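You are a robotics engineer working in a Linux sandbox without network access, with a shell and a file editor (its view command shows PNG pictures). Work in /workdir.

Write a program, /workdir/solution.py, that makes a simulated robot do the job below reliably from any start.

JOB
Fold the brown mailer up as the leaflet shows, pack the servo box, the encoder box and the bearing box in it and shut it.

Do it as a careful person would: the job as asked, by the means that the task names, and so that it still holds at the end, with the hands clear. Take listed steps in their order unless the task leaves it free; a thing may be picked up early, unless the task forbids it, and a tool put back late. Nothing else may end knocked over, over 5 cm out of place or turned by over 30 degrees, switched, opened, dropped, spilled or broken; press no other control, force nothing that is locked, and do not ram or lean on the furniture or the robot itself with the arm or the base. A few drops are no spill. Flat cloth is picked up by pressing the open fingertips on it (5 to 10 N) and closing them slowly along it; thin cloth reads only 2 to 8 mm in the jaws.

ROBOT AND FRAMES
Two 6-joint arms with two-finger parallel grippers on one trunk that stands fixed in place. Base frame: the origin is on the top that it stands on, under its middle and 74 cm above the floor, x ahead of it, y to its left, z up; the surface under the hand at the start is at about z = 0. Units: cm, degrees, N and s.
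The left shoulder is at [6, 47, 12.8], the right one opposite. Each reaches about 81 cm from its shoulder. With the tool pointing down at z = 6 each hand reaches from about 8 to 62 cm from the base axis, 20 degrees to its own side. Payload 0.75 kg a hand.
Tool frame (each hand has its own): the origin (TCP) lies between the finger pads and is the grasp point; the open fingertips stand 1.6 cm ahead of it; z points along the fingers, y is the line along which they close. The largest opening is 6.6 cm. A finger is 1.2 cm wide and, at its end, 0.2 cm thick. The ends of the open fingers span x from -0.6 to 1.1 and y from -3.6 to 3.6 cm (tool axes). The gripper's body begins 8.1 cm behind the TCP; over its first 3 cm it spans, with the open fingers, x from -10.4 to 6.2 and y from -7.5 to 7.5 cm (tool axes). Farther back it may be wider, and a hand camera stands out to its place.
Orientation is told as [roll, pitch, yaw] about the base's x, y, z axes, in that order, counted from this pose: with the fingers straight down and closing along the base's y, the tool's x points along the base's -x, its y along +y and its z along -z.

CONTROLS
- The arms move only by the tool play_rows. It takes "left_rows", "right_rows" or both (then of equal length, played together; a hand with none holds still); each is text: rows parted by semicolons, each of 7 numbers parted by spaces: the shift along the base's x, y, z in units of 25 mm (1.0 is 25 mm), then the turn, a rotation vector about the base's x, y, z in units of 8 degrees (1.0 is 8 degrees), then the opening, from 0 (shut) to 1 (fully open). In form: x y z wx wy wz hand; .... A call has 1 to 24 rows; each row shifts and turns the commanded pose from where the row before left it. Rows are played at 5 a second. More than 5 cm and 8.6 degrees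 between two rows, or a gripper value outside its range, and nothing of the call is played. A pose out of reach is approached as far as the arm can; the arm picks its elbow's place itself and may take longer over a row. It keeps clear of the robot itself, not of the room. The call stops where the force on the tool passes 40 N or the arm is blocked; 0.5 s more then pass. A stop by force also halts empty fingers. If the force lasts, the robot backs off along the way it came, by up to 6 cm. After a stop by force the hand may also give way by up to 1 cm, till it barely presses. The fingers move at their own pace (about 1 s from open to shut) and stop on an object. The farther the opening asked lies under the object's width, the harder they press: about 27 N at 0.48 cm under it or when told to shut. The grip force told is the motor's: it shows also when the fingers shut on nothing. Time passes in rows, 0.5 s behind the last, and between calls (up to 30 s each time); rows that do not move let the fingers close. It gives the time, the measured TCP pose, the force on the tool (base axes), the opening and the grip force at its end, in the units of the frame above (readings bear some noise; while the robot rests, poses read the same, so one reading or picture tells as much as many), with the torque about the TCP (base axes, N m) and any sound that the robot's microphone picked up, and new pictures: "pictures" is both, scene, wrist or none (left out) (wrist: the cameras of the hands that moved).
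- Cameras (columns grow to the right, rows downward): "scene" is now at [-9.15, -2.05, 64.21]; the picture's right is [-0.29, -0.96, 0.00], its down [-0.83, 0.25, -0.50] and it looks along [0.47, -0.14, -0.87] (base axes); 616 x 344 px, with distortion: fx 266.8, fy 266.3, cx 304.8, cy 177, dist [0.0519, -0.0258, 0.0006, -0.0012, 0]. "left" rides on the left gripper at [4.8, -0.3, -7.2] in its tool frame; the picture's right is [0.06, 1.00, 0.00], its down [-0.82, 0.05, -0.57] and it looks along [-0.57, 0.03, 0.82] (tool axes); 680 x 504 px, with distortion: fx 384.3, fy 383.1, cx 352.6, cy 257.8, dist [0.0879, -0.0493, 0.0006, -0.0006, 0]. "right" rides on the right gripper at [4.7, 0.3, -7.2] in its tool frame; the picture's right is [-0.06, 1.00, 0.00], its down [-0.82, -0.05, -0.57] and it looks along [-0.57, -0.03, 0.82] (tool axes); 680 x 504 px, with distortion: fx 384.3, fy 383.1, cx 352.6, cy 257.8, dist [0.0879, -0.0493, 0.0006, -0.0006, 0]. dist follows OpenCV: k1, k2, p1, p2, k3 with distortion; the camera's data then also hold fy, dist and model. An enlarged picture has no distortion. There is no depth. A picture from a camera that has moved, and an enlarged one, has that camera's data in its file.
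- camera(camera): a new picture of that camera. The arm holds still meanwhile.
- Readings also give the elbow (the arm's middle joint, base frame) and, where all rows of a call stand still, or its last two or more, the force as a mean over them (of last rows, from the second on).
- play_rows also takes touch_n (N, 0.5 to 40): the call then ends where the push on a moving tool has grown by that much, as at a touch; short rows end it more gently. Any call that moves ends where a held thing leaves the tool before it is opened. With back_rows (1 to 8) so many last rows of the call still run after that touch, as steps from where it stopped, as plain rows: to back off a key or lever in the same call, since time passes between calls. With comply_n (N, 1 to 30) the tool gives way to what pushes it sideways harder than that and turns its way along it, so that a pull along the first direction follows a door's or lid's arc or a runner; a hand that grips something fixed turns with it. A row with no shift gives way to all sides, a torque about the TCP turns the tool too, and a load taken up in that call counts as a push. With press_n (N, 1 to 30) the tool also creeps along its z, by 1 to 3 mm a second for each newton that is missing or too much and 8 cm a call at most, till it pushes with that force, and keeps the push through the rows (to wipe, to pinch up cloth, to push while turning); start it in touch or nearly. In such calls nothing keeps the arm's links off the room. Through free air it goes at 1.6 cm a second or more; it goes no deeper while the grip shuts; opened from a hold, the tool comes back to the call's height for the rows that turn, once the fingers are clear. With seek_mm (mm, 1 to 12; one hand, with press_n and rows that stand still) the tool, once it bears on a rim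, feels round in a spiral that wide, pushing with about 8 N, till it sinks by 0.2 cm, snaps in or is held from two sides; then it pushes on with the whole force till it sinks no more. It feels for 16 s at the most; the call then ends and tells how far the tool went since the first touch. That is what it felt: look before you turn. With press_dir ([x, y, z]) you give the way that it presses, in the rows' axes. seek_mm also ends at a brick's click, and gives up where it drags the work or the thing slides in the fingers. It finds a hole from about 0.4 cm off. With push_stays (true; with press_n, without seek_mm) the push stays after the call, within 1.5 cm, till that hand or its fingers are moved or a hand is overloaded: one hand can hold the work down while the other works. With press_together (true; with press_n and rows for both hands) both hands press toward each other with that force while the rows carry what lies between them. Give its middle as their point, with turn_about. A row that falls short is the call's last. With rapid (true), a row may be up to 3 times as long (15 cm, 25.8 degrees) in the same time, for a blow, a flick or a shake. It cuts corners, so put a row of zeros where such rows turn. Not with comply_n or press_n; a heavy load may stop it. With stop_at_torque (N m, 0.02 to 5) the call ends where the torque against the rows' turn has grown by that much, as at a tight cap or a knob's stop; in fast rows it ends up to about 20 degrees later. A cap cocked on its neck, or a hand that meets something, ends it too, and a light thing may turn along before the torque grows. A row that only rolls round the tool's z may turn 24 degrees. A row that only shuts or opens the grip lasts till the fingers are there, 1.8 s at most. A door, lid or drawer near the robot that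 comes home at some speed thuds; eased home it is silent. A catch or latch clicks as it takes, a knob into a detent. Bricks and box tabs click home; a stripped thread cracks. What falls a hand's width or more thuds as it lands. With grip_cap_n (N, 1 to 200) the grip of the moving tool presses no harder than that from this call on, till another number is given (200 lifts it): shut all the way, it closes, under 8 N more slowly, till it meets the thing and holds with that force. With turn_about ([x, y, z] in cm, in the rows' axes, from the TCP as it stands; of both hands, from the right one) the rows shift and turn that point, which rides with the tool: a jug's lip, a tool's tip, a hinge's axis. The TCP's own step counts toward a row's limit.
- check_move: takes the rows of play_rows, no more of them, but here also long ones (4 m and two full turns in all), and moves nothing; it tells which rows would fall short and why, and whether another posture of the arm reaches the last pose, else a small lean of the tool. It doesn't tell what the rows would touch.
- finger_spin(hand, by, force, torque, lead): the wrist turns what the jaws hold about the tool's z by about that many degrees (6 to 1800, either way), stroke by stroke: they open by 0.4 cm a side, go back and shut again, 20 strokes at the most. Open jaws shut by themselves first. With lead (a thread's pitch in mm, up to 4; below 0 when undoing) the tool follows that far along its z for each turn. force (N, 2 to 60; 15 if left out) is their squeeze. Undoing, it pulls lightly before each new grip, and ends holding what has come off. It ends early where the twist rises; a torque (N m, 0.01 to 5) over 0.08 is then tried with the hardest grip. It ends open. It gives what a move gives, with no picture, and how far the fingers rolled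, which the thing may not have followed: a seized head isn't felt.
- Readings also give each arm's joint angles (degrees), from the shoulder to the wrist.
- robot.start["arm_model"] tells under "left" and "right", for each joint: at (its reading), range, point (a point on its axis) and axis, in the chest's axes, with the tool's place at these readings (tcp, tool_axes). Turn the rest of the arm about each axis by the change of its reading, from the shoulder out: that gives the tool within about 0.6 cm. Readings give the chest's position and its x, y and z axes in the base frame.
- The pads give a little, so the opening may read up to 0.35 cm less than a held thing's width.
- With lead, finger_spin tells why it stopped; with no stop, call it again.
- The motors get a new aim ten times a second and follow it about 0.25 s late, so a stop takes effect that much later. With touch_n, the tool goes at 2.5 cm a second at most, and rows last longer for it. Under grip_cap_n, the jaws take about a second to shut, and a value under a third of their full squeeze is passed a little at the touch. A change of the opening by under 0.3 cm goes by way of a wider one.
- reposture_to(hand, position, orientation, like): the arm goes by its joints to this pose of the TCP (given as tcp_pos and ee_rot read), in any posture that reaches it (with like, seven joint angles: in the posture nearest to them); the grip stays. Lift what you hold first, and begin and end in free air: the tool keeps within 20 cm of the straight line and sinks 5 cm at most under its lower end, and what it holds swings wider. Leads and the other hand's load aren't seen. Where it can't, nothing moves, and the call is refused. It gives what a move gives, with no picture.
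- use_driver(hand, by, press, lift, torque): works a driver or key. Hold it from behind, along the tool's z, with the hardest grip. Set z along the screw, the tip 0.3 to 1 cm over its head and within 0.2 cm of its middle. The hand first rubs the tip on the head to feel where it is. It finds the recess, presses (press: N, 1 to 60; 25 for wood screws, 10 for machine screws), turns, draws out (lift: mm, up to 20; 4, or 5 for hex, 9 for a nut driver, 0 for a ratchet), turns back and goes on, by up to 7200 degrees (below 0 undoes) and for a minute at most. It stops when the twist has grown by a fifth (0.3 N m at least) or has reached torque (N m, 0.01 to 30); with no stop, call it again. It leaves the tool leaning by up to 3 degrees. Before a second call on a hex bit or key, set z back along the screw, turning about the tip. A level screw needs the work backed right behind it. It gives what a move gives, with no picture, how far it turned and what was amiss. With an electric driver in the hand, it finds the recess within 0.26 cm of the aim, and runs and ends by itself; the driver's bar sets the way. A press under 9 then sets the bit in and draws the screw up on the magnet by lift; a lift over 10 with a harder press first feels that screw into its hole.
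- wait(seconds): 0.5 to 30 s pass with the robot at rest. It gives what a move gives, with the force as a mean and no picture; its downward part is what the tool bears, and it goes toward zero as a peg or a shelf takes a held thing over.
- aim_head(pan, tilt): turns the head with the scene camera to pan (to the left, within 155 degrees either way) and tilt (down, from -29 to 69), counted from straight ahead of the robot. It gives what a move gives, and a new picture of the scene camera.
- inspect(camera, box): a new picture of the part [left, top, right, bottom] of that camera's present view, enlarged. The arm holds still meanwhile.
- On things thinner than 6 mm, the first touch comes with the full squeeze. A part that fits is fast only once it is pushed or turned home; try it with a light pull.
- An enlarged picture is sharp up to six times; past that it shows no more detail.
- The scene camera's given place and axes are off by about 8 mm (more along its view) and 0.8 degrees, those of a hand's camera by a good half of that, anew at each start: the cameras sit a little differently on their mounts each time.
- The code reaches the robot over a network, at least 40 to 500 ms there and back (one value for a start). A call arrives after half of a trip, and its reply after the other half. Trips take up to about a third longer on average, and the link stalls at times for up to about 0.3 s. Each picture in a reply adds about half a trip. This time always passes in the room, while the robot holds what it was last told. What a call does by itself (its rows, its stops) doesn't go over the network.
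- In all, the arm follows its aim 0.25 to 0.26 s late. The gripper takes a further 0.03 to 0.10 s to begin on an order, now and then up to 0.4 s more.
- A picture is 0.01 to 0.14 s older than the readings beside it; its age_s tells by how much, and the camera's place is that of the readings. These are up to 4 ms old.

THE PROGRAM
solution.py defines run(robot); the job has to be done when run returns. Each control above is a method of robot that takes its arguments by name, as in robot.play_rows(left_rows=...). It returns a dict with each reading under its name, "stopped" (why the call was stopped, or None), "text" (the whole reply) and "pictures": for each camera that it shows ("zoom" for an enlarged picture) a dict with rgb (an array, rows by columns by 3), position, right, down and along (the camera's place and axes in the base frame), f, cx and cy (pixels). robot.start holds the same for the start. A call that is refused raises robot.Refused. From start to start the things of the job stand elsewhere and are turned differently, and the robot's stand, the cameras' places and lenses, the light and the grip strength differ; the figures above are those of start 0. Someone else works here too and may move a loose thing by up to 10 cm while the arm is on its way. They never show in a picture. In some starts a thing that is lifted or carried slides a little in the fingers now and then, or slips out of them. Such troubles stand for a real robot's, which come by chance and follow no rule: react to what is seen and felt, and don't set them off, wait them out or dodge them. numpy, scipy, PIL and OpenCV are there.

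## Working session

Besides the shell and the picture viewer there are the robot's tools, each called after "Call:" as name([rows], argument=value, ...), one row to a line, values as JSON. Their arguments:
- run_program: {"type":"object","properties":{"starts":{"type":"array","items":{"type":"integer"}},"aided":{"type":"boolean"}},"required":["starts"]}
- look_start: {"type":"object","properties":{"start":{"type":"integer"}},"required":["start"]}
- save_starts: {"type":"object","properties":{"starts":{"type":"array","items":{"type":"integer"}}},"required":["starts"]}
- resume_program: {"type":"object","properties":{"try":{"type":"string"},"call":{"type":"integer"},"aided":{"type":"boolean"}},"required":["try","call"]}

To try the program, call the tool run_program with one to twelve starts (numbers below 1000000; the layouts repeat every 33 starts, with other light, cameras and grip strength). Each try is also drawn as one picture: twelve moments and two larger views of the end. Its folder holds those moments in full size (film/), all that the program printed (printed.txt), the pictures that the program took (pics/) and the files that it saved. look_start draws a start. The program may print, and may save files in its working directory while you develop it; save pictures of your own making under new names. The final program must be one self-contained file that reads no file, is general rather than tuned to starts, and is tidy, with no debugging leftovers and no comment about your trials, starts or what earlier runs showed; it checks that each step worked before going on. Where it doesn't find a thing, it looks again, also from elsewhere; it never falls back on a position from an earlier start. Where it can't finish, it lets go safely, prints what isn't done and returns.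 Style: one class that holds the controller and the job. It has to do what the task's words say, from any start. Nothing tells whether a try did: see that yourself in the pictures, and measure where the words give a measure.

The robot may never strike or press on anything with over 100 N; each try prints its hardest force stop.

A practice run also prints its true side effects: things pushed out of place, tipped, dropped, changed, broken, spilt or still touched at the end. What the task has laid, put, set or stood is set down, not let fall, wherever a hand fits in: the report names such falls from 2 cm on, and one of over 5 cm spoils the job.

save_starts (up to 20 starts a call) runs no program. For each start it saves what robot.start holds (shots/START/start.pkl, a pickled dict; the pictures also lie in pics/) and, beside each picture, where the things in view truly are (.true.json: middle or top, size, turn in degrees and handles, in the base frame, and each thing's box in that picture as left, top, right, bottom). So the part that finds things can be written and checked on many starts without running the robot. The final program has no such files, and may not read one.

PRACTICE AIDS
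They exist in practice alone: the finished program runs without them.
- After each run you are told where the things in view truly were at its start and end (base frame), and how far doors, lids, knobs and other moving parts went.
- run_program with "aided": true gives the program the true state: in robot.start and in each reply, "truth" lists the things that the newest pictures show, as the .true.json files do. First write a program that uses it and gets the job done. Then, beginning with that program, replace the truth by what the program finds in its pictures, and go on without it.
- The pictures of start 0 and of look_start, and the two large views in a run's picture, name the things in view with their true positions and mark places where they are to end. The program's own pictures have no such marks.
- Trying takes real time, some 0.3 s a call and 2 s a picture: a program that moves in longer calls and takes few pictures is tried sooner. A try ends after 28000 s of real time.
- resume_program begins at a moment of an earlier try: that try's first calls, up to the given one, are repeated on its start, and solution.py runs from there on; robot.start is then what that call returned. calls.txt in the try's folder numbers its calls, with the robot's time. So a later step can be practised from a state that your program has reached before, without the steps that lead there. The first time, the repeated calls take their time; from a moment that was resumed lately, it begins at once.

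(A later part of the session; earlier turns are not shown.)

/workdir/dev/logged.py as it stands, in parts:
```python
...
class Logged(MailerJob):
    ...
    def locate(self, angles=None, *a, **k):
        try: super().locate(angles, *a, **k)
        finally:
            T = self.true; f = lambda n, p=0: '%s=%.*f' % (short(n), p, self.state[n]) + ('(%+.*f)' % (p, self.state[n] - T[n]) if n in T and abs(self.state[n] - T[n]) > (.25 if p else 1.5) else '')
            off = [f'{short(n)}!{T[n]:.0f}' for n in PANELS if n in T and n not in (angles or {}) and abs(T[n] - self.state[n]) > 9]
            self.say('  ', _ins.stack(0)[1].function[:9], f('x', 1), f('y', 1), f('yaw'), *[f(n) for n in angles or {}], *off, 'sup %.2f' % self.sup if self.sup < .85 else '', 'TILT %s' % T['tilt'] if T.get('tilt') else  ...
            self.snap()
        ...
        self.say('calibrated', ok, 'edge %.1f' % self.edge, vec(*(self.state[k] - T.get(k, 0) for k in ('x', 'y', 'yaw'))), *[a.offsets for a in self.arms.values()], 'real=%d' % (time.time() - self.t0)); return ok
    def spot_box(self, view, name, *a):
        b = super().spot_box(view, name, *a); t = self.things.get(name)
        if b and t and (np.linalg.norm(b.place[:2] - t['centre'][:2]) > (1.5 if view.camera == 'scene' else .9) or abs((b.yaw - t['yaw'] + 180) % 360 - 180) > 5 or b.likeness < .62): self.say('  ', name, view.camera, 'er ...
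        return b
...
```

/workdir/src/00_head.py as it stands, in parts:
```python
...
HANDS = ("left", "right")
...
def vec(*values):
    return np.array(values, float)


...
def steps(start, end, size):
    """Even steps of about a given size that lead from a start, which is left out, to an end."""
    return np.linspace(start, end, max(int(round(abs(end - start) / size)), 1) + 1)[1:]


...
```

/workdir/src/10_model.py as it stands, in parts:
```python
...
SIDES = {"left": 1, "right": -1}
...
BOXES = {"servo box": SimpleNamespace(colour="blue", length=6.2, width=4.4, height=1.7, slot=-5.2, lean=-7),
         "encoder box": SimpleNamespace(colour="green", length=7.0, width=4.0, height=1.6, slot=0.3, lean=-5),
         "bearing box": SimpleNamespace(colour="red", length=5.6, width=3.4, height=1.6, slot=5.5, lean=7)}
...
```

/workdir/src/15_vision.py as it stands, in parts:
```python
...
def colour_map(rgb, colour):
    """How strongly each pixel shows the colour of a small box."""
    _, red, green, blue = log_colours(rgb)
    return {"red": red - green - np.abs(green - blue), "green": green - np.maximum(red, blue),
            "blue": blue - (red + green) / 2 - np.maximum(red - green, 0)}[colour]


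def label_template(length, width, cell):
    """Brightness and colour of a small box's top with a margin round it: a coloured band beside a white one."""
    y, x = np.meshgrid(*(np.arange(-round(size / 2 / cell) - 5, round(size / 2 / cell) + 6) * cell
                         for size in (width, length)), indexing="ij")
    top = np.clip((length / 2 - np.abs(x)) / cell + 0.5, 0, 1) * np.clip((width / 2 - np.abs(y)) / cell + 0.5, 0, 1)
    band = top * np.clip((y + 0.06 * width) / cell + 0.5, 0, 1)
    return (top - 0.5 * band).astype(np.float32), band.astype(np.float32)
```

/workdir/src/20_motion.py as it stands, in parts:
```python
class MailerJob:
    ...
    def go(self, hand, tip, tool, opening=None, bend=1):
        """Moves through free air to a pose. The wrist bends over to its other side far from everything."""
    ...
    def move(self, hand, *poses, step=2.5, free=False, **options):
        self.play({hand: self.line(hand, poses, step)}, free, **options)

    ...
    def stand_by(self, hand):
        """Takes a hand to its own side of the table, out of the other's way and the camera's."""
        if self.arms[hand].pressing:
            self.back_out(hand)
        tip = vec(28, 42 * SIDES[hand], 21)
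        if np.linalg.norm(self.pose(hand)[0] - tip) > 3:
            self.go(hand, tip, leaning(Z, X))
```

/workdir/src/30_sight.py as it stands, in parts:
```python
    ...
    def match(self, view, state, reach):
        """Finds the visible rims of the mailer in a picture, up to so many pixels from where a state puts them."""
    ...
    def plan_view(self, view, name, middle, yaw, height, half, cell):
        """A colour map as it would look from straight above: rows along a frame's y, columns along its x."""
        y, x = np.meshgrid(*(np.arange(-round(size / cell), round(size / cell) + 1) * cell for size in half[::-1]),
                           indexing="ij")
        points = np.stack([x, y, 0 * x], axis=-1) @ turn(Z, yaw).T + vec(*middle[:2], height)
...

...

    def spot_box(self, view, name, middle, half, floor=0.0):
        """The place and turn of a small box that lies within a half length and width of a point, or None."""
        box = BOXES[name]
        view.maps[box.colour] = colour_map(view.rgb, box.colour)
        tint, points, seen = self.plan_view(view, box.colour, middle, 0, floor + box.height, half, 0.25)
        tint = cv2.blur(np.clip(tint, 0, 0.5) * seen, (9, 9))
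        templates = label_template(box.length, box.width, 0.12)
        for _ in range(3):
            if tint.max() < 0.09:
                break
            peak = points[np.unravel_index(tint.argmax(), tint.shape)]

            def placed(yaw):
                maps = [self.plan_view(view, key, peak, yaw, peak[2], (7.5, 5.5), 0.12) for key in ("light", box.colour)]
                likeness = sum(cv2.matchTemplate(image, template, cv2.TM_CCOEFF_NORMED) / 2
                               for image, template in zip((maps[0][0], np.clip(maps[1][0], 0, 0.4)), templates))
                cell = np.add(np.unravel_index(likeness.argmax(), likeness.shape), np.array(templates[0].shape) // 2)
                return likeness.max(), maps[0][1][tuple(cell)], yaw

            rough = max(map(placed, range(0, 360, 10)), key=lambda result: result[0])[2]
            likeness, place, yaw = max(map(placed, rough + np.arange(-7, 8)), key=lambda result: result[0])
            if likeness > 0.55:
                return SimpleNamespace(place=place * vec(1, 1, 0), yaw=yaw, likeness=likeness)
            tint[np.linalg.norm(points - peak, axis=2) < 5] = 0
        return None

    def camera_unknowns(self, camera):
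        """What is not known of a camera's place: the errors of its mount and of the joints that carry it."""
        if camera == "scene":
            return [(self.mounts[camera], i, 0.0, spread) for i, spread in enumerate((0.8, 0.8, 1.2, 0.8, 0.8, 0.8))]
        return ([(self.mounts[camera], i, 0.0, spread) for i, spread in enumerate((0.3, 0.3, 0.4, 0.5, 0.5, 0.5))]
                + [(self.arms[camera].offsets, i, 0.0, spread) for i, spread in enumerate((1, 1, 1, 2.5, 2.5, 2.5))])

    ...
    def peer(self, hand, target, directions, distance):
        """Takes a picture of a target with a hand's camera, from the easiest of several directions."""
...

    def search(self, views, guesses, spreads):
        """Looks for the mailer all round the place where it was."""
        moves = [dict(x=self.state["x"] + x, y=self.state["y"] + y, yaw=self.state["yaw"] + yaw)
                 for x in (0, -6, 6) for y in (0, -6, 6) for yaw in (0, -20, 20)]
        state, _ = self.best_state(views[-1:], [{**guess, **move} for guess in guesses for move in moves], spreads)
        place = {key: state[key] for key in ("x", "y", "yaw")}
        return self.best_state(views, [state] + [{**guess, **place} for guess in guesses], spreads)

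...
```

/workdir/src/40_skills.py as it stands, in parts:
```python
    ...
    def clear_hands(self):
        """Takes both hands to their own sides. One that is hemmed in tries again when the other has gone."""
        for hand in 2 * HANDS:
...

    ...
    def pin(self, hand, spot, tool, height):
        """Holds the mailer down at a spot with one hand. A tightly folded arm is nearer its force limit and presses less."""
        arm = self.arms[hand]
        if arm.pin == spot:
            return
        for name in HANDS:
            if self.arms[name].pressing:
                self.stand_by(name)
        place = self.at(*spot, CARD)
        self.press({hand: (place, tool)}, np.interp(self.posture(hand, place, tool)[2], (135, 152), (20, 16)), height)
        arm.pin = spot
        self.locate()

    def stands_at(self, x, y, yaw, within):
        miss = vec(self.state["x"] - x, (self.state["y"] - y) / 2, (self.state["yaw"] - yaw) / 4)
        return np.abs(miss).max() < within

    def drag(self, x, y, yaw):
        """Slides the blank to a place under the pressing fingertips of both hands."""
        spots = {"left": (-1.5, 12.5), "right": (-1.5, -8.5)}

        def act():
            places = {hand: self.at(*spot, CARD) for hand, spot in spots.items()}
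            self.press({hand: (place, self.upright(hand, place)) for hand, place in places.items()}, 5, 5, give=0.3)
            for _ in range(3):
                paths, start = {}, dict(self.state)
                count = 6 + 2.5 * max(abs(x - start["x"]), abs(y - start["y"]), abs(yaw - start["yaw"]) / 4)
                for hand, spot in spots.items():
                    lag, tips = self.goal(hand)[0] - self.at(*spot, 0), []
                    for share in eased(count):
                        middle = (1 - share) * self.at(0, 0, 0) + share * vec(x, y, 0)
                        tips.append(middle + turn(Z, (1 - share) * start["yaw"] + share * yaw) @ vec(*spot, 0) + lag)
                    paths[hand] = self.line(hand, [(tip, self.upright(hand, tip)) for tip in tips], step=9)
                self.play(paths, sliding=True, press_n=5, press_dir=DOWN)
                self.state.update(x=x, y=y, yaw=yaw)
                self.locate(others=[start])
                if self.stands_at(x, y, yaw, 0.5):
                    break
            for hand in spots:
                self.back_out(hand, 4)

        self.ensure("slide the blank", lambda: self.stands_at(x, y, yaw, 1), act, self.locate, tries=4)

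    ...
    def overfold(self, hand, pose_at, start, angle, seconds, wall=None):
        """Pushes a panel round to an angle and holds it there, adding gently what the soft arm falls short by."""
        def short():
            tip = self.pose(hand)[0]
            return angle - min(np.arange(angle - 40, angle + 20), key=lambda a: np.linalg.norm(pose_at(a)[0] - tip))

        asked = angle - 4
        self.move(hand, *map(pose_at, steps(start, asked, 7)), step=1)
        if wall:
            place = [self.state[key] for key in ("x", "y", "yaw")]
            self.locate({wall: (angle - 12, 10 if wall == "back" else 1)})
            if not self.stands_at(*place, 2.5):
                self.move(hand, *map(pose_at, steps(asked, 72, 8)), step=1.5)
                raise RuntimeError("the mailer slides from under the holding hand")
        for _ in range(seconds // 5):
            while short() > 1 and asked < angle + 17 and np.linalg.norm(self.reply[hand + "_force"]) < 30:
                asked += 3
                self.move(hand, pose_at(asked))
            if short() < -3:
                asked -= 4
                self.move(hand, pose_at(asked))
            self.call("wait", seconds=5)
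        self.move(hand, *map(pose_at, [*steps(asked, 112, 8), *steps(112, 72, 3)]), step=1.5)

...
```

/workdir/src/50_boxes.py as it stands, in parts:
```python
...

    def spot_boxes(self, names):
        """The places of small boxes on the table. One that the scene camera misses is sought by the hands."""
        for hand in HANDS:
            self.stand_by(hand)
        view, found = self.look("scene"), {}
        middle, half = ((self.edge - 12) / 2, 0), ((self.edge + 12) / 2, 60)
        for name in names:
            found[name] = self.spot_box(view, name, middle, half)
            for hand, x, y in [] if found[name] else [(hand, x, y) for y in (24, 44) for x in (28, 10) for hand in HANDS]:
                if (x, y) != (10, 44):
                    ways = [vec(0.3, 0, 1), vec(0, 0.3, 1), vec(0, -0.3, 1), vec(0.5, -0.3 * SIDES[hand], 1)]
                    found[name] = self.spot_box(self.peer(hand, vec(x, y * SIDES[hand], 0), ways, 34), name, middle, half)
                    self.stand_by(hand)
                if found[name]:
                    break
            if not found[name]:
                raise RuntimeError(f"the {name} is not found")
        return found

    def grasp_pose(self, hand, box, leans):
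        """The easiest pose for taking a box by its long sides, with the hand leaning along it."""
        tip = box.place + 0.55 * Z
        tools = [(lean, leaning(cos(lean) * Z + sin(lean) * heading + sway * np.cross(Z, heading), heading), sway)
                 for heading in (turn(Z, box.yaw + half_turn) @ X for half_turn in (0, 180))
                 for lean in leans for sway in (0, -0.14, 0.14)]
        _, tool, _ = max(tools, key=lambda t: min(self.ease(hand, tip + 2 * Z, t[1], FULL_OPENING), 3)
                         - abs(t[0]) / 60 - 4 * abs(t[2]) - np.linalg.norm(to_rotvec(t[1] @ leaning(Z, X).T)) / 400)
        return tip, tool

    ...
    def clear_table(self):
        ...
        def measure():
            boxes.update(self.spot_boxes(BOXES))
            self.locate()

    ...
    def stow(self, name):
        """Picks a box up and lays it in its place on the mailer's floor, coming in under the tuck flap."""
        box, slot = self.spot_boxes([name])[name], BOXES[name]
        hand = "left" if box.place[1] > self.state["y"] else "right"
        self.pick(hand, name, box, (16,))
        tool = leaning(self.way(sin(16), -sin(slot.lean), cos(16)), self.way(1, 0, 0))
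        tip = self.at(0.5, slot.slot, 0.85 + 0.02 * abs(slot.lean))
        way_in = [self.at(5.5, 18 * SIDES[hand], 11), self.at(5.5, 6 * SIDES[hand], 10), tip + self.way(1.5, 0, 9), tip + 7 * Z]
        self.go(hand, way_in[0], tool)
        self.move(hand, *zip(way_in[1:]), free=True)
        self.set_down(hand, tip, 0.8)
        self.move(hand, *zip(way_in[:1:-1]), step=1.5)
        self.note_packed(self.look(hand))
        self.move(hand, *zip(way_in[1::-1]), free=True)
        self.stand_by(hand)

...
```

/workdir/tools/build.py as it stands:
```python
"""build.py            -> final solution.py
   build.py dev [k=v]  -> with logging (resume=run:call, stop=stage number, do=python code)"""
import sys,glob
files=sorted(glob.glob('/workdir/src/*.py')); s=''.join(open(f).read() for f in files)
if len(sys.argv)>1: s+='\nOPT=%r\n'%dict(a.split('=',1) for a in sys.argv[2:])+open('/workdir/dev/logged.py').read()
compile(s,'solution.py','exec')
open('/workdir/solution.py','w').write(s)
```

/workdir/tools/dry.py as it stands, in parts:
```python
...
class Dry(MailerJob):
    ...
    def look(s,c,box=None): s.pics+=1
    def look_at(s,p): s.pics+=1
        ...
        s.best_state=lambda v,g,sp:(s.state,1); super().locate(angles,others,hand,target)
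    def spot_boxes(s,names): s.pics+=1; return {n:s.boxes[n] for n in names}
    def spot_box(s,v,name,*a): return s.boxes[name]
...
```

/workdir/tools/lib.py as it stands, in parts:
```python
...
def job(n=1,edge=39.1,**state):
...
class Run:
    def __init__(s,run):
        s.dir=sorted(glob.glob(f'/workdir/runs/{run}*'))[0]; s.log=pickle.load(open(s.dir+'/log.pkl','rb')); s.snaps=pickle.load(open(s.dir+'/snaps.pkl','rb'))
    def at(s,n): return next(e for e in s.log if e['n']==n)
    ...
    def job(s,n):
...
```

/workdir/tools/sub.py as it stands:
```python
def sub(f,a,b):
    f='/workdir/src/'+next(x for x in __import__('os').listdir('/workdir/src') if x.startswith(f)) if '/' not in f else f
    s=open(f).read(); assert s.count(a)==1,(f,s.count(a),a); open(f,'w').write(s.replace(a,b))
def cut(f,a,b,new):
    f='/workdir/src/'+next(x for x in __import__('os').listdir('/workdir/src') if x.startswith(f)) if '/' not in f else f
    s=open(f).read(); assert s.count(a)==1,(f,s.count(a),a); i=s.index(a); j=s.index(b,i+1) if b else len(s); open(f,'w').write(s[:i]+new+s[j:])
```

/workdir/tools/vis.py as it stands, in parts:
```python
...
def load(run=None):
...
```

```bash
cd /workdir && cat tools/tr.py; cat /tmp/do.py; df -h /workdir | tail -1; nproc; free -g
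```

```text
"""tr.py RUN [all]: the unusual lines of each start's trace"""
import sys,glob,re
for f in sorted(glob.glob(f'/workdir/runs/{sys.argv[1]}*/trace.txt')):
    print('--',f.split('/')[-2]); last=None
    for l in open(f):
        l=re.sub(r' real=\d+','',l.rstrip()); l=re.sub(r'; the commanded.*|: the force on the tool.*','',l); w=l.split()
        if len(w)<2: print(l); continue
        key=re.sub(r' t=\d+','',' '.join(w[1:]))
        head=' t=' in l
        if head and key not in('move the mailer','slide the blank','clear the boxes away'):
            if key==last: print(l[:60],'AGAIN')
            last=key
        elif head or w[1]=='==' or 'HEARD click' in l: pass
        elif len(sys.argv)>2 and w[1] not in('act','ensure','pin','measure') or re.search(r'STOP|TROUBLE|SHORT|REFUSED|CRASH|END|sup |err|TILT|HEARD|calibrated|\([+-]\d\d\)|\([+-][1-9]\.',l) or not l.startswith('#'): print(l[:190])
exec(open('/workdir/tools/lib.py').read())
np.set_printoptions(precision=1,floatmode='fixed')
for f in sorted(glob.glob('/workdir/runs/%s*/log.pkl'%sys.argv[1])):
    r=f.split('/')[-2]; R=Run(r); L=R.log; things={}
    for i,e in enumerate(L):
        for t in e.get('truth',[]):
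            if t['name'] in BOXES: things[t['name']]=t
        if e['who'][0]=='draw_out' and e['call']=='play_rows':
            h='left' if 'left_rows' in e['args'] else 'right'
            t0=R.job(L[i-1]['n']).pose(h)[0]; t1=R.job(e['n']).pose(h)[0]
            def boxes(k):
                for x in L[k::-1] if k<i else L[k:]:
                    for t in x.get('truth',[]):
                        if t['name']==name and x['pictures']: return t
            name=min(things,key=lambda n:np.linalg.norm(t0[:2]-things[n]['centre'][:2])); a,b=boxes(i-1),boxes(i+1)
            print(r[9:],name[0],'tip',t0,'->',t1,'box',a['centre'][:2],a['yaw'],'->',b['centre'][:2],b['yaw'],'F',np.array(L[i-1][h+'_force']).round(),np.array(e[h+'_force']).round())
/dev/vda        252G  3.5G   78G   5% /
2
               total        used        free      shared  buff/cache   available
Mem:               3           0           3           0           0           3
Swap:              0           0           0
```

```bash
cd /workdir && cat > /tmp/pins.py <<'EOF'
import glob,pickle,numpy as np
np.set_printoptions(precision=1,suppress=True)
rows={}
for f in sorted(glob.glob('/workdir/runs/06[34]*/log.pkl')):
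    L=pickle.load(open(f,'rb')); k=0
    for i,e in enumerate(L[:-1]):
        if e['call']=='inspect' and L[i-1]['who'][:2]==['press','pin']:
            a=e['state']; b=next(x for x in L[i+1:] if not x['pictures'])['state']
            d=[b[q]-a[q] for q in('x','y','yaw')]
            nxt=next(x for x in L[i+1:] if not x['pictures'])['who']
            rows.setdefault(tuple(nxt),[]).append(max(abs(d[0]),abs(d[1])/2,abs(d[2])/4))
for k,v in rows.items(): print(k,len(v),np.sort(v)[::-1][:6])
EOF
python3 /tmp/pins.py
```

```text
('lift_back_wall', 'raise_walls') 16 [0.3 0.2 0.2 0.2 0.2 0.2]
('go', 'fold_back_wall') 17 [0.2 0.1 0.1 0.1 0.1 0.1]
('go', 'fold_front_wall') 15 [0.4 0.4 0.4 0.4 0.3 0.3]
('go', 'peer') 30 [0.1 0.1 0.1 0.1 0.1 0.1]
('go', 'roll_side') 34 [0.4 0.4 0.2 0.1 0.1 0.1]
('go', 'fold_wing') 14 [0.1 0.1 0.1 0.1 0.1 0.1]
('go', 'fold_tuck') 13 [0.1 0.1 0.1 0.1 0.1 0.1]
```

```bash
cd /workdir && cat > /tmp/e2.py <<'EOF'
exec(open('/workdir/tools/sub.py').read())
cut('30','''    def spot_box(self, view, name, middle, half, floor=0.0):''','''    def camera_unknowns''','''    def match_top(self, view, box, near):
        """The place and turn near a point at which a view looks most like a small box's top."""
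        templates = label_template(box.length, box.width, 0.12)

        def placed(yaw):
            light, points, _ = self.plan_view(view, "light", near, yaw, near[2], (7.5, 5.5), 0.12)
            tint = np.clip(self.plan_view(view, box.colour, near, yaw, near[2], (7.5, 5.5), 0.12)[0], 0, 0.4)
            likeness = sum(cv2.matchTemplate(image, template, cv2.TM_CCOEFF_NORMED) / 2
                           for image, template in zip((light, tint), templates))
            cell = np.add(np.unravel_index(likeness.argmax(), likeness.shape), np.array(templates[0].shape) // 2)
            return SimpleNamespace(place=points[tuple(cell)] * vec(1, 1, 0), yaw=yaw, likeness=likeness.max())

        rough = max(map(placed, range(0, 360, 10)), key=lambda match: match.likeness)
        return max(map(placed, rough.yaw + np.arange(-7, 8)), key=lambda match: match.likeness)

    def spot_box(self, view, name, middle, half, floor=0.0, least=0.55):
        """The place and turn of a small box that lies within a half length and width of a point, or None."""
        box, matches = BOXES[name], []
        view.maps[box.colour] = colour_map(view.rgb, box.colour)
        tint, points, seen = self.plan_view(view, box.colour, middle, 0, floor + box.height, half, 0.25)
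        tint = cv2.blur(np.clip(tint, 0, 0.5) * seen, (9, 9))
        while tint.max() > 0.09 and len(matches) < 3:
            peak = points[np.unravel_index(tint.argmax(), tint.shape)]
            matches.append(self.match_top(view, box, peak))
            tint[np.linalg.norm(points - peak, axis=2) < 5] = 0
        return max((match for match in matches if match.likeness > least), key=lambda m: m.likeness, default=None)

''')
sub('30','''    def search(self, views, guesses, spreads):''','''    def has_moved(self, within, angles=None):
        """Looks whether the mailer has left the place where it was last seen."""
        place = [self.state[key] for key in ("x", "y", "yaw")]
        self.locate(angles)
        return not self.stands_at(*place, within)

    def stands_at(self, x, y, yaw, within):
        miss = vec(self.state["x"] - x, (self.state["y"] - y) / 2, (self.state["yaw"] - yaw) / 4)
        return np.abs(miss).max() < within

    def search(self, views, guesses, spreads):''')
cut('40','''        arm.pin = spot
        self.locate()
''','''    def drag(''','''        arm.pin = spot
        if self.has_moved(1.5):
            raise RuntimeError("the mailer is no longer where it was")

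''')
sub('40','''5, 5, give=0.3)
''','''5, 5, give=0.3)
            if self.has_moved(2):
                raise RuntimeError("the blank is no longer where it was")
''')
cut('40','''        if wall:
            place = [self''','''        for _ in range(seconds''','''        if wall and self.has_moved(2.5, {wall: (angle - 12, 10 if wall == "back" else 1)}):
            self.move(hand, *map(pose_at, steps(asked, 72, 8)), step=1.5)
            raise RuntimeError("the mailer slides from under the holding hand")
''')
cut('50','''    def spot_boxes(self, names):''','''    def grasp_pose''','''    def find_box(self, name, view):
        """Finds a small box on the table: in a view of it all, in an enlarged one, or else with the hands' cameras."""
        middle, half = ((self.edge - 12) / 2, 0), ((self.edge + 12) / 2, 60)
        box = self.spot_box(view, name, middle, half, least=0.35)
        if box and box.likeness < 0.7:
            box = self.spot_box(self.look_at([box.place]), name, box.place, (12, 12))
        spots = [(hand, vec(x, y * SIDES[hand], 0)) for x, y in ((28, 24), (10, 24), (28, 44)) for hand in HANDS]
        while spots and not box:
            hand, spot = spots.pop(0)
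            ways = [vec(0.3, 0, 1), vec(0, 0.3, 1), vec(0, -0.3, 1), vec(0.5, -0.3 * SIDES[hand], 1)]
            box = self.spot_box(self.peer(hand, spot, ways, 34), name, middle, half)
            self.stand_by(hand)
        if not box:
            raise RuntimeError(f"the {name} is not found")
        return box

    def find_boxes(self, names):
        self.clear_hands()
        view = self.look("scene")
        return {name: self.find_box(name, view) for name in names}

''')
s=open('/workdir/src/50_boxes.py').read().replace('self.spot_boxes(','self.find_boxes('); open('/workdir/src/50_boxes.py','w').write(s)
sub('50','''        self.go(hand, way_in[0], tool)
''','''        self.go(hand, way_in[0], tool)
        if self.has_moved(1):
            raise RuntimeError("the mailer is no longer where it was")
''')
sub('/workdir/tools/dry.py','def spot_boxes(s,names)','def find_boxes(s,names)')
sub('/workdir/dev/logged.py','''    def spot_box(self, view, name, *a):
        b = super().spot_box(view, name, *a);''','''    def spot_box(self, view, name, *a, **k):
        b = super().spot_box(view, name, *a, **k);''')
EOF
python3 /tmp/e2.py && python3 tools/build.py dev && (python3 tools/dry.py 0 1 8 9 17 2>&1 | tail -40)
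```

```text
   0 left ['stow', 'w'] reach 57 [63. 40. 56. 17. 87. 61.]
The mailer is folded, packed and shut.
0 calls 442 pics 86 25s
The mailer is folded, packed and shut.
1 calls 429 pics 82 24s
The mailer is folded, packed and shut.
8 calls 442 pics 86 17s
The mailer is folded, packed and shut.
9 calls 429 pics 82 17s
The mailer is folded, packed and shut.
17 calls 441 pics 86 16s
```

```bash
cd /workdir && cat > /tmp/bx.py <<'EOF'
exec(open('/workdir/tools/lib.py').read())
out=[]
for f in sorted(glob.glob('/workdir/runs/064*/log.pkl')):
    r=f.split('/')[-2]; R=Run(r+'/'); 
    for e in R.log:
        if e['call']=='camera' and e['who'][:2]==['look','spot_boxes'] and e['n']<250:
            J=R.job(e['n']); v,_=R.view(J,e)
            for t in e['truth']:
                if t['name'] in BOXES:
                    b=J.spot_box(v,t['name'],((J.edge-12)/2,0),((J.edge+12)/2,60),least=.35)
                    out.append((b.likeness if b else 0,np.linalg.norm(b.place[:2]-t['centre'][:2]) if b else 99,r,t['name']))
out.sort(); print(len(out)); print(*out[:6],sep='\n'); print(max(o[1] for o in out))
EOF
sed -i "s#glob.glob(f'/workdir/runs/{run}\*'))\[0\]#glob.glob(f'/workdir/runs/{run}*' if run[-1]!='/' else f'/workdir/runs/{run[:-1]}'))[0]#" tools/lib.py; python3 /tmp/bx.py
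```

```text
120
(np.float32(0.56863606), np.float64(0.22205293414011068), '064_start5', 'encoder box')
(np.float32(0.56926537), np.float64(0.2022756880495042), '064_start5', 'encoder box')
(np.float32(0.57488346), np.float64(0.2046877847086195), '064_start5', 'encoder box')
(np.float32(0.5818285), np.float64(0.39204591567825403), '064_start0', 'encoder box')
(np.float32(0.58529425), np.float64(0.42275890677541117), '064_start0', 'encoder box')
(np.float32(0.59068453), np.float64(0.4667370787838086), '064_start0', 'encoder box')
1.2185137705823814
```

Call:
run_program(starts=[0,41,42,50,34,36,43,44,48,52,39,40], aided=true)

```text
start 0: the program ran to its end; ended at 1480 s after 630 calls; force stops 0; side effects: none; picture: runs/065_start0/film.png
truly, at the start (base frame, cm): brown mailer middle [16.5, -6.5, 0.2], turned 65.0 degrees; servo box middle [24.3, -42.4, 0.9], turned 20.0 degrees; brown mailer inside top [16.1, -6.4, 0.3], turned 65.0 degrees; encoder box middle [29.3, 23.5, 0.8], turned -157.0 degrees; bearing box middle [12.9, 20.9, 0.8], turned 94.0 degrees; brown mailer right inner wall middle [25.9, 13.8, 0.2], turned to 0.0 degrees (shut 90.0, open 0.0); brown mailer right front ear middle [31.4, 1.4, 0.2], turned to -0.0 degrees (shut 90.0, open 0.0); brown mailer right wall top middle [24.3, 10.2, 0.2], turned to 0.0 degrees (shut 90.0, open 0.0); brown mailer right outer wall middle [22.6, 6.6, 0.2], turned to -0.0 degrees (shut 90.0, open 0.0); brown mailer right back ear middle [12.9, 10.0, 0.2], turned to 0.0 degrees (shut 90.0, open 0.0); brown mailer front wall middle [25.8, -10.8, 0.2], turned to 0.0 degrees (shut 90.0, open 0.0); brown mailer left front ear middle [20.0, -23.1, 0.2], turned to -0.0 degrees (shut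 90.0, open 0.0); brown mailer back wall middle [7.1, -2.2, 0.2], turned to -0.0 degrees (shut 90.0, open 0.0); brown mailer left outer wall middle [10.4, -19.7, 0.2], turned to 0.0 degrees (shut 90.0, open 0.0); brown mailer right lid wing middle [3.1, 13.4, 0.2], turned to 0.0 degrees (shut 90.0, open 0.0); brown mailer left wall top middle [8.7, -23.3, 0.2], turned to 0.0 degrees (shut 90.0, open 0.0)
truly, at the end (base frame, cm): brown mailer middle [23.9, -2.7, 0.2], turned 91.0 degrees; servo box middle [24.5, -8.0, 1.2], turned 1.0 degrees; brown mailer inside top [23.5, -2.7, 0.3], turned 91.0 degrees; encoder box middle [24.3, -2.4, 1.1], turned -179.0 degrees; bearing box middle [24.4, 2.8, 1.1], turned -179.0 degrees; brown mailer left wall top middle [24.0, -13.3, 7.4], turned to 92.3 degrees (shut 90.0, open 0.0); brown mailer left outer wall middle [24.0, -13.6, 3.8], turned to 89.6 degrees (shut 90.0, open 0.0); brown mailer left inner wall middle [24.0, -12.9, 3.8], turned to 87.1 degrees (shut 90.0, open 0.0); brown mailer left lid wing middle [23.9, -12.2, 4.5], turned to 94.0 degrees (shut 90.0, open 0.0); brown mailer right wall top middle [23.8, 7.8, 7.5], turned to 80.4 degrees (shut 90.0, open 0.0); brown mailer right outer wall middle [23.8, 8.1, 3.8], turned to 89.7 degrees (shut 90.0, open 0.0); brown mailer right inner wall middle [23.8, 7.4, 4.0], turned to 99.0 degrees (shut 90.0, open 0.0); brown mailer right lid wing middle [23.7, 6.9, 4.5], turned to 92.3 degrees (shut 90.0, open 0.0); brown mailer lid middle [23.9, -2.7, 7.2], turned to 91.0 degrees (shut 90.0, open 0.0); brown mailer front wall middle [30.6, -2.7, 3.8], turned to 89.2 degrees (shut 90.0, open 0.0); brown mailer tuck flap middle [30.3, -2.7, 3.7], turned to 88.7 degrees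 (shut 90.0, open 0.0)
truly, parts that move: brown mailer right inner wall turns from 90 (shut) to 0 (open) degrees: 0 at the start, 0 to 109.6 on the way, 99 at the end; brown mailer right front ear turns from 90 (shut) to 0 (open) degrees: -0 at the start, -68.6 to 148.9 on the way, 89.6 at the end; brown mailer right wall top turns from 90 (shut) to 0 (open) degrees: 0 at the start, 0 to 99.4 on the way, 80.4 at the end; brown mailer right outer wall turns from 90 (shut) to 0 (open) degrees: -0 at the start, -2 to 90.4 on the way, 89.7 at the end; brown mailer right back ear turns from 90 (shut) to 0 (open) degrees: 0 at the start, -59.2 to 154.2 on the way, 89.6 at the end; brown mailer front wall turns from 90 (shut) to 0 (open) degrees: 0 at the start, -1.6 to 159.6 on the way, 89.2 at the end; brown mailer left front ear turns from 90 (shut) to 0 (open) degrees: -0 at the start, -68.6 to 149.1 on the way, 89.6 at the end; brown mailer back wall turns from 90 (shut) to 0 (open) degrees: -0 at the start, -1.5 to 156.3 on the way, 91 at the end
The mailer is folded, packed and shut.

start 41: the program ran to its end; ended at 1524 s after 620 calls; force stops 0; side effects: none; picture: runs/065_start41/film.png
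truly, at the start (base frame, cm): brown mailer middle [17.5, -5.9, 0.2], turned 123.0 degrees; servo box middle [30.2, -42.6, 0.9], turned -100.0 degrees; brown mailer inside top [17.1, -6.2, 0.3], turned 123.0 degrees; encoder box middle [31.8, 28.2, 0.8], turned -5.0 degrees; bearing box middle [14.2, 22.1, 0.8], turned 93.0 degrees; brown mailer left front ear middle [33.4, -11.6, 0.2], turned to -0.0 degrees (shut 90.0, open 0.0); brown mailer left inner wall middle [29.8, -24.7, 0.2], turned to 0.0 degrees (shut 90.0, open 0.0); brown mailer left wall top middle [27.7, -21.4, 0.2], turned to 0.0 degrees (shut 90.0, open 0.0); brown mailer left outer wall middle [25.5, -18.1, 0.2], turned to 0.0 degrees (shut 90.0, open 0.0); brown mailer left back ear middle [16.4, -22.8, 0.2], turned to 0.0 degrees (shut 90.0, open 0.0); brown mailer front wall middle [26.1, -0.3, 0.2], turned to 0.0 degrees (shut 90.0, open 0.0); brown mailer right front ear middle [18.5, 10.9, 0.2], turned to -0.0 degrees (shut 90.0, open 0.0); brown mailer back wall middle [8.9, -11.6, 0.2], turned to -0.0 degrees (shut 90.0, open 0.0); brown mailer left lid wing middle [7.2, -27.6, 0.2], turned to 0.0 degrees (shut 90.0, open 0.0); brown mailer right outer wall middle [9.5, 6.2, 0.2], turned to -0.0 degrees (shut 90.0, open 0.0); brown mailer right wall top middle [7.3, 9.5, 0.2], turned to 0.0 degrees (shut 90.0, open 0.0)
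truly, at the end (base frame, cm): brown mailer middle [23.6, -2.7, 0.2], turned 89.0 degrees; servo box middle [24.3, -8.1, 1.2], turned 180.0 degrees; brown mailer inside top [23.2, -2.7, 0.3], turned 89.0 degrees; encoder box middle [24.3, -2.6, 1.1], turned -2.0 degrees; bearing box middle [24.6, 2.8, 1.1], turned 178.0 degrees; brown mailer left wall top middle [23.4, -13.2, 7.4], turned to 94.0 degrees (shut 90.0, open 0.0); brown mailer left outer wall middle [23.4, -13.5, 3.8], turned to 89.7 degrees (shut 90.0, open 0.0); brown mailer left inner wall middle [23.4, -12.8, 3.8], turned to 85.4 degrees (shut 90.0, open 0.0); brown mailer left lid wing middle [23.4, -12.2, 4.5], turned to 92.8 degrees (shut 90.0, open 0.0); brown mailer right wall top middle [23.7, 7.9, 7.5], turned to 80.1 degrees (shut 90.0, open 0.0); brown mailer right outer wall middle [23.7, 8.2, 3.8], turned to 89.7 degrees (shut 90.0, open 0.0); brown mailer right inner wall middle [23.7, 7.5, 4.0], turned to 99.2 degrees (shut 90.0, open 0.0); brown mailer right lid wing middle [23.7, 7.0, 4.5], turned to 90.9 degrees (shut 90.0, open 0.0); brown mailer lid middle [23.6, -2.7, 7.2], turned to 91.0 degrees (shut 90.0, open 0.0); brown mailer front wall middle [30.3, -2.8, 3.8], turned to 89.2 degrees (shut 90.0, open 0.0)
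truly, parts that move: brown mailer left front ear turns from 90 (shut) to 0 (open) degrees: -0 at the start, -69.2 to 150.1 on the way, 89.6 at the end; brown mailer left inner wall turns from 90 (shut) to 0 (open) degrees: 0 at the start, -0.1 to 110.1 on the way, 85.4 at the end; brown mailer left wall top turns from 90 (shut) to 0 (open) degrees: 0 at the start, 0 to 99.1 on the way, 94 at the end; brown mailer left outer wall turns from 90 (shut) to 0 (open) degrees: 0 at the start, -0.1 to 90.3 on the way, 89.7 at the end; brown mailer left back ear turns from 90 (shut) to 0 (open) degrees: 0 at the start, -66.5 to 153 on the way, 89.6 at the end; brown mailer front wall turns from 90 (shut) to 0 (open) degrees: 0 at the start, -2 to 159.9 on the way, 89.2 at the end; brown mailer right front ear turns from 90 (shut) to 0 (open) degrees: -0 at the start, -69.2 to 148.9 on the way, 89.6 at the end; brown mailer back wall turns from 90 (shut) to 0 (open) degrees: -0 at the start, -1.3 to 158.7 on the way, 91 at the end
The mailer is folded, packed and shut.

start 42: the program ran to its end; ended at 1529 s after 615 calls; force stops 0; side effects: none; picture: runs/065_start42/film.png
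truly, at the start (base frame, cm): brown mailer middle [20.0, -5.8, 0.2], turned 78.0 degrees; servo box middle [23.4, -52.2, 0.9], turned 113.0 degrees; brown mailer inside top [19.6, -5.8, 0.3], turned 78.0 degrees; encoder box middle [9.1, 20.8, 0.8], turned 119.0 degrees; bearing box middle [20.6, 28.7, 0.8], turned 130.0 degrees; brown mailer right front ear middle [32.7, 5.3, 0.2], turned to -0.0 degrees (shut 90.0, open 0.0); brown mailer right outer wall middle [23.0, 8.3, 0.2], turned to -0.0 degrees (shut 90.0, open 0.0); brown mailer right wall top middle [23.8, 12.2, 0.2], turned to 0.0 degrees (shut 90.0, open 0.0); brown mailer right inner wall middle [24.6, 16.1, 0.2], turned to 0.0 degrees (shut 90.0, open 0.0); brown mailer front wall middle [30.0, -8.0, 0.2], turned to 0.0 degrees (shut 90.0, open 0.0); brown mailer left front ear middle [27.1, -21.2, 0.2], turned to -0.0 degrees (shut 90.0, open 0.0); brown mailer right back ear middle [12.8, 9.5, 0.2], turned to 0.0 degrees (shut 90.0, open 0.0); brown mailer left inner wall middle [15.3, -27.8, 0.2], turned to 0.0 degrees (shut 90.0, open 0.0); brown mailer left wall top middle [16.1, -23.9, 0.2], turned to 0.0 degrees (shut 90.0, open 0.0); brown mailer left outer wall middle [17.0, -20.0, 0.2], turned to 0.0 degrees (shut 90.0, open 0.0); brown mailer back wall middle [9.9, -3.7, 0.2], turned to -0.0 degrees (shut 90.0, open 0.0)
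truly, at the end (base frame, cm): brown mailer middle [24.4, -2.3, 0.2], turned 91.0 degrees; servo box middle [25.2, -7.7, 1.2], turned -179.0 degrees; brown mailer inside top [24.0, -2.3, 0.3], turned 91.0 degrees; encoder box middle [25.2, -2.1, 1.1], turned -178.0 degrees; bearing box middle [25.1, 3.0, 1.1], turned -179.0 degrees; brown mailer left wall top middle [24.7, -12.8, 7.5], turned to 89.6 degrees (shut 90.0, open 0.0); brown mailer left outer wall middle [24.7, -13.1, 3.8], turned to 89.6 degrees (shut 90.0, open 0.0); brown mailer left inner wall middle [24.7, -12.4, 3.9], turned to 89.8 degrees (shut 90.0, open 0.0); brown mailer left lid wing middle [24.6, -11.9, 4.5], turned to 92.4 degrees (shut 90.0, open 0.0); brown mailer right wall top middle [24.2, 8.2, 7.5], turned to 80.2 degrees (shut 90.0, open 0.0); brown mailer right outer wall middle [24.2, 8.6, 3.8], turned to 89.7 degrees (shut 90.0, open 0.0); brown mailer right inner wall middle [24.2, 7.9, 4.0], turned to 99.1 degrees (shut 90.0, open 0.0); brown mailer right lid wing middle [24.2, 7.3, 4.5], turned to 91.6 degrees (shut 90.0, open 0.0); brown mailer lid middle [24.4, -2.3, 7.2], turned to 91.0 degrees (shut 90.0, open 0.0); brown mailer front wall middle [31.2, -2.1, 3.8], turned to 89.1 degrees (shut 90.0, open 0.0); brown mailer tuck flap middle [30.8, -2.1, 3.7], turned to 88.7 degrees (shut 90.0, open 0.0)
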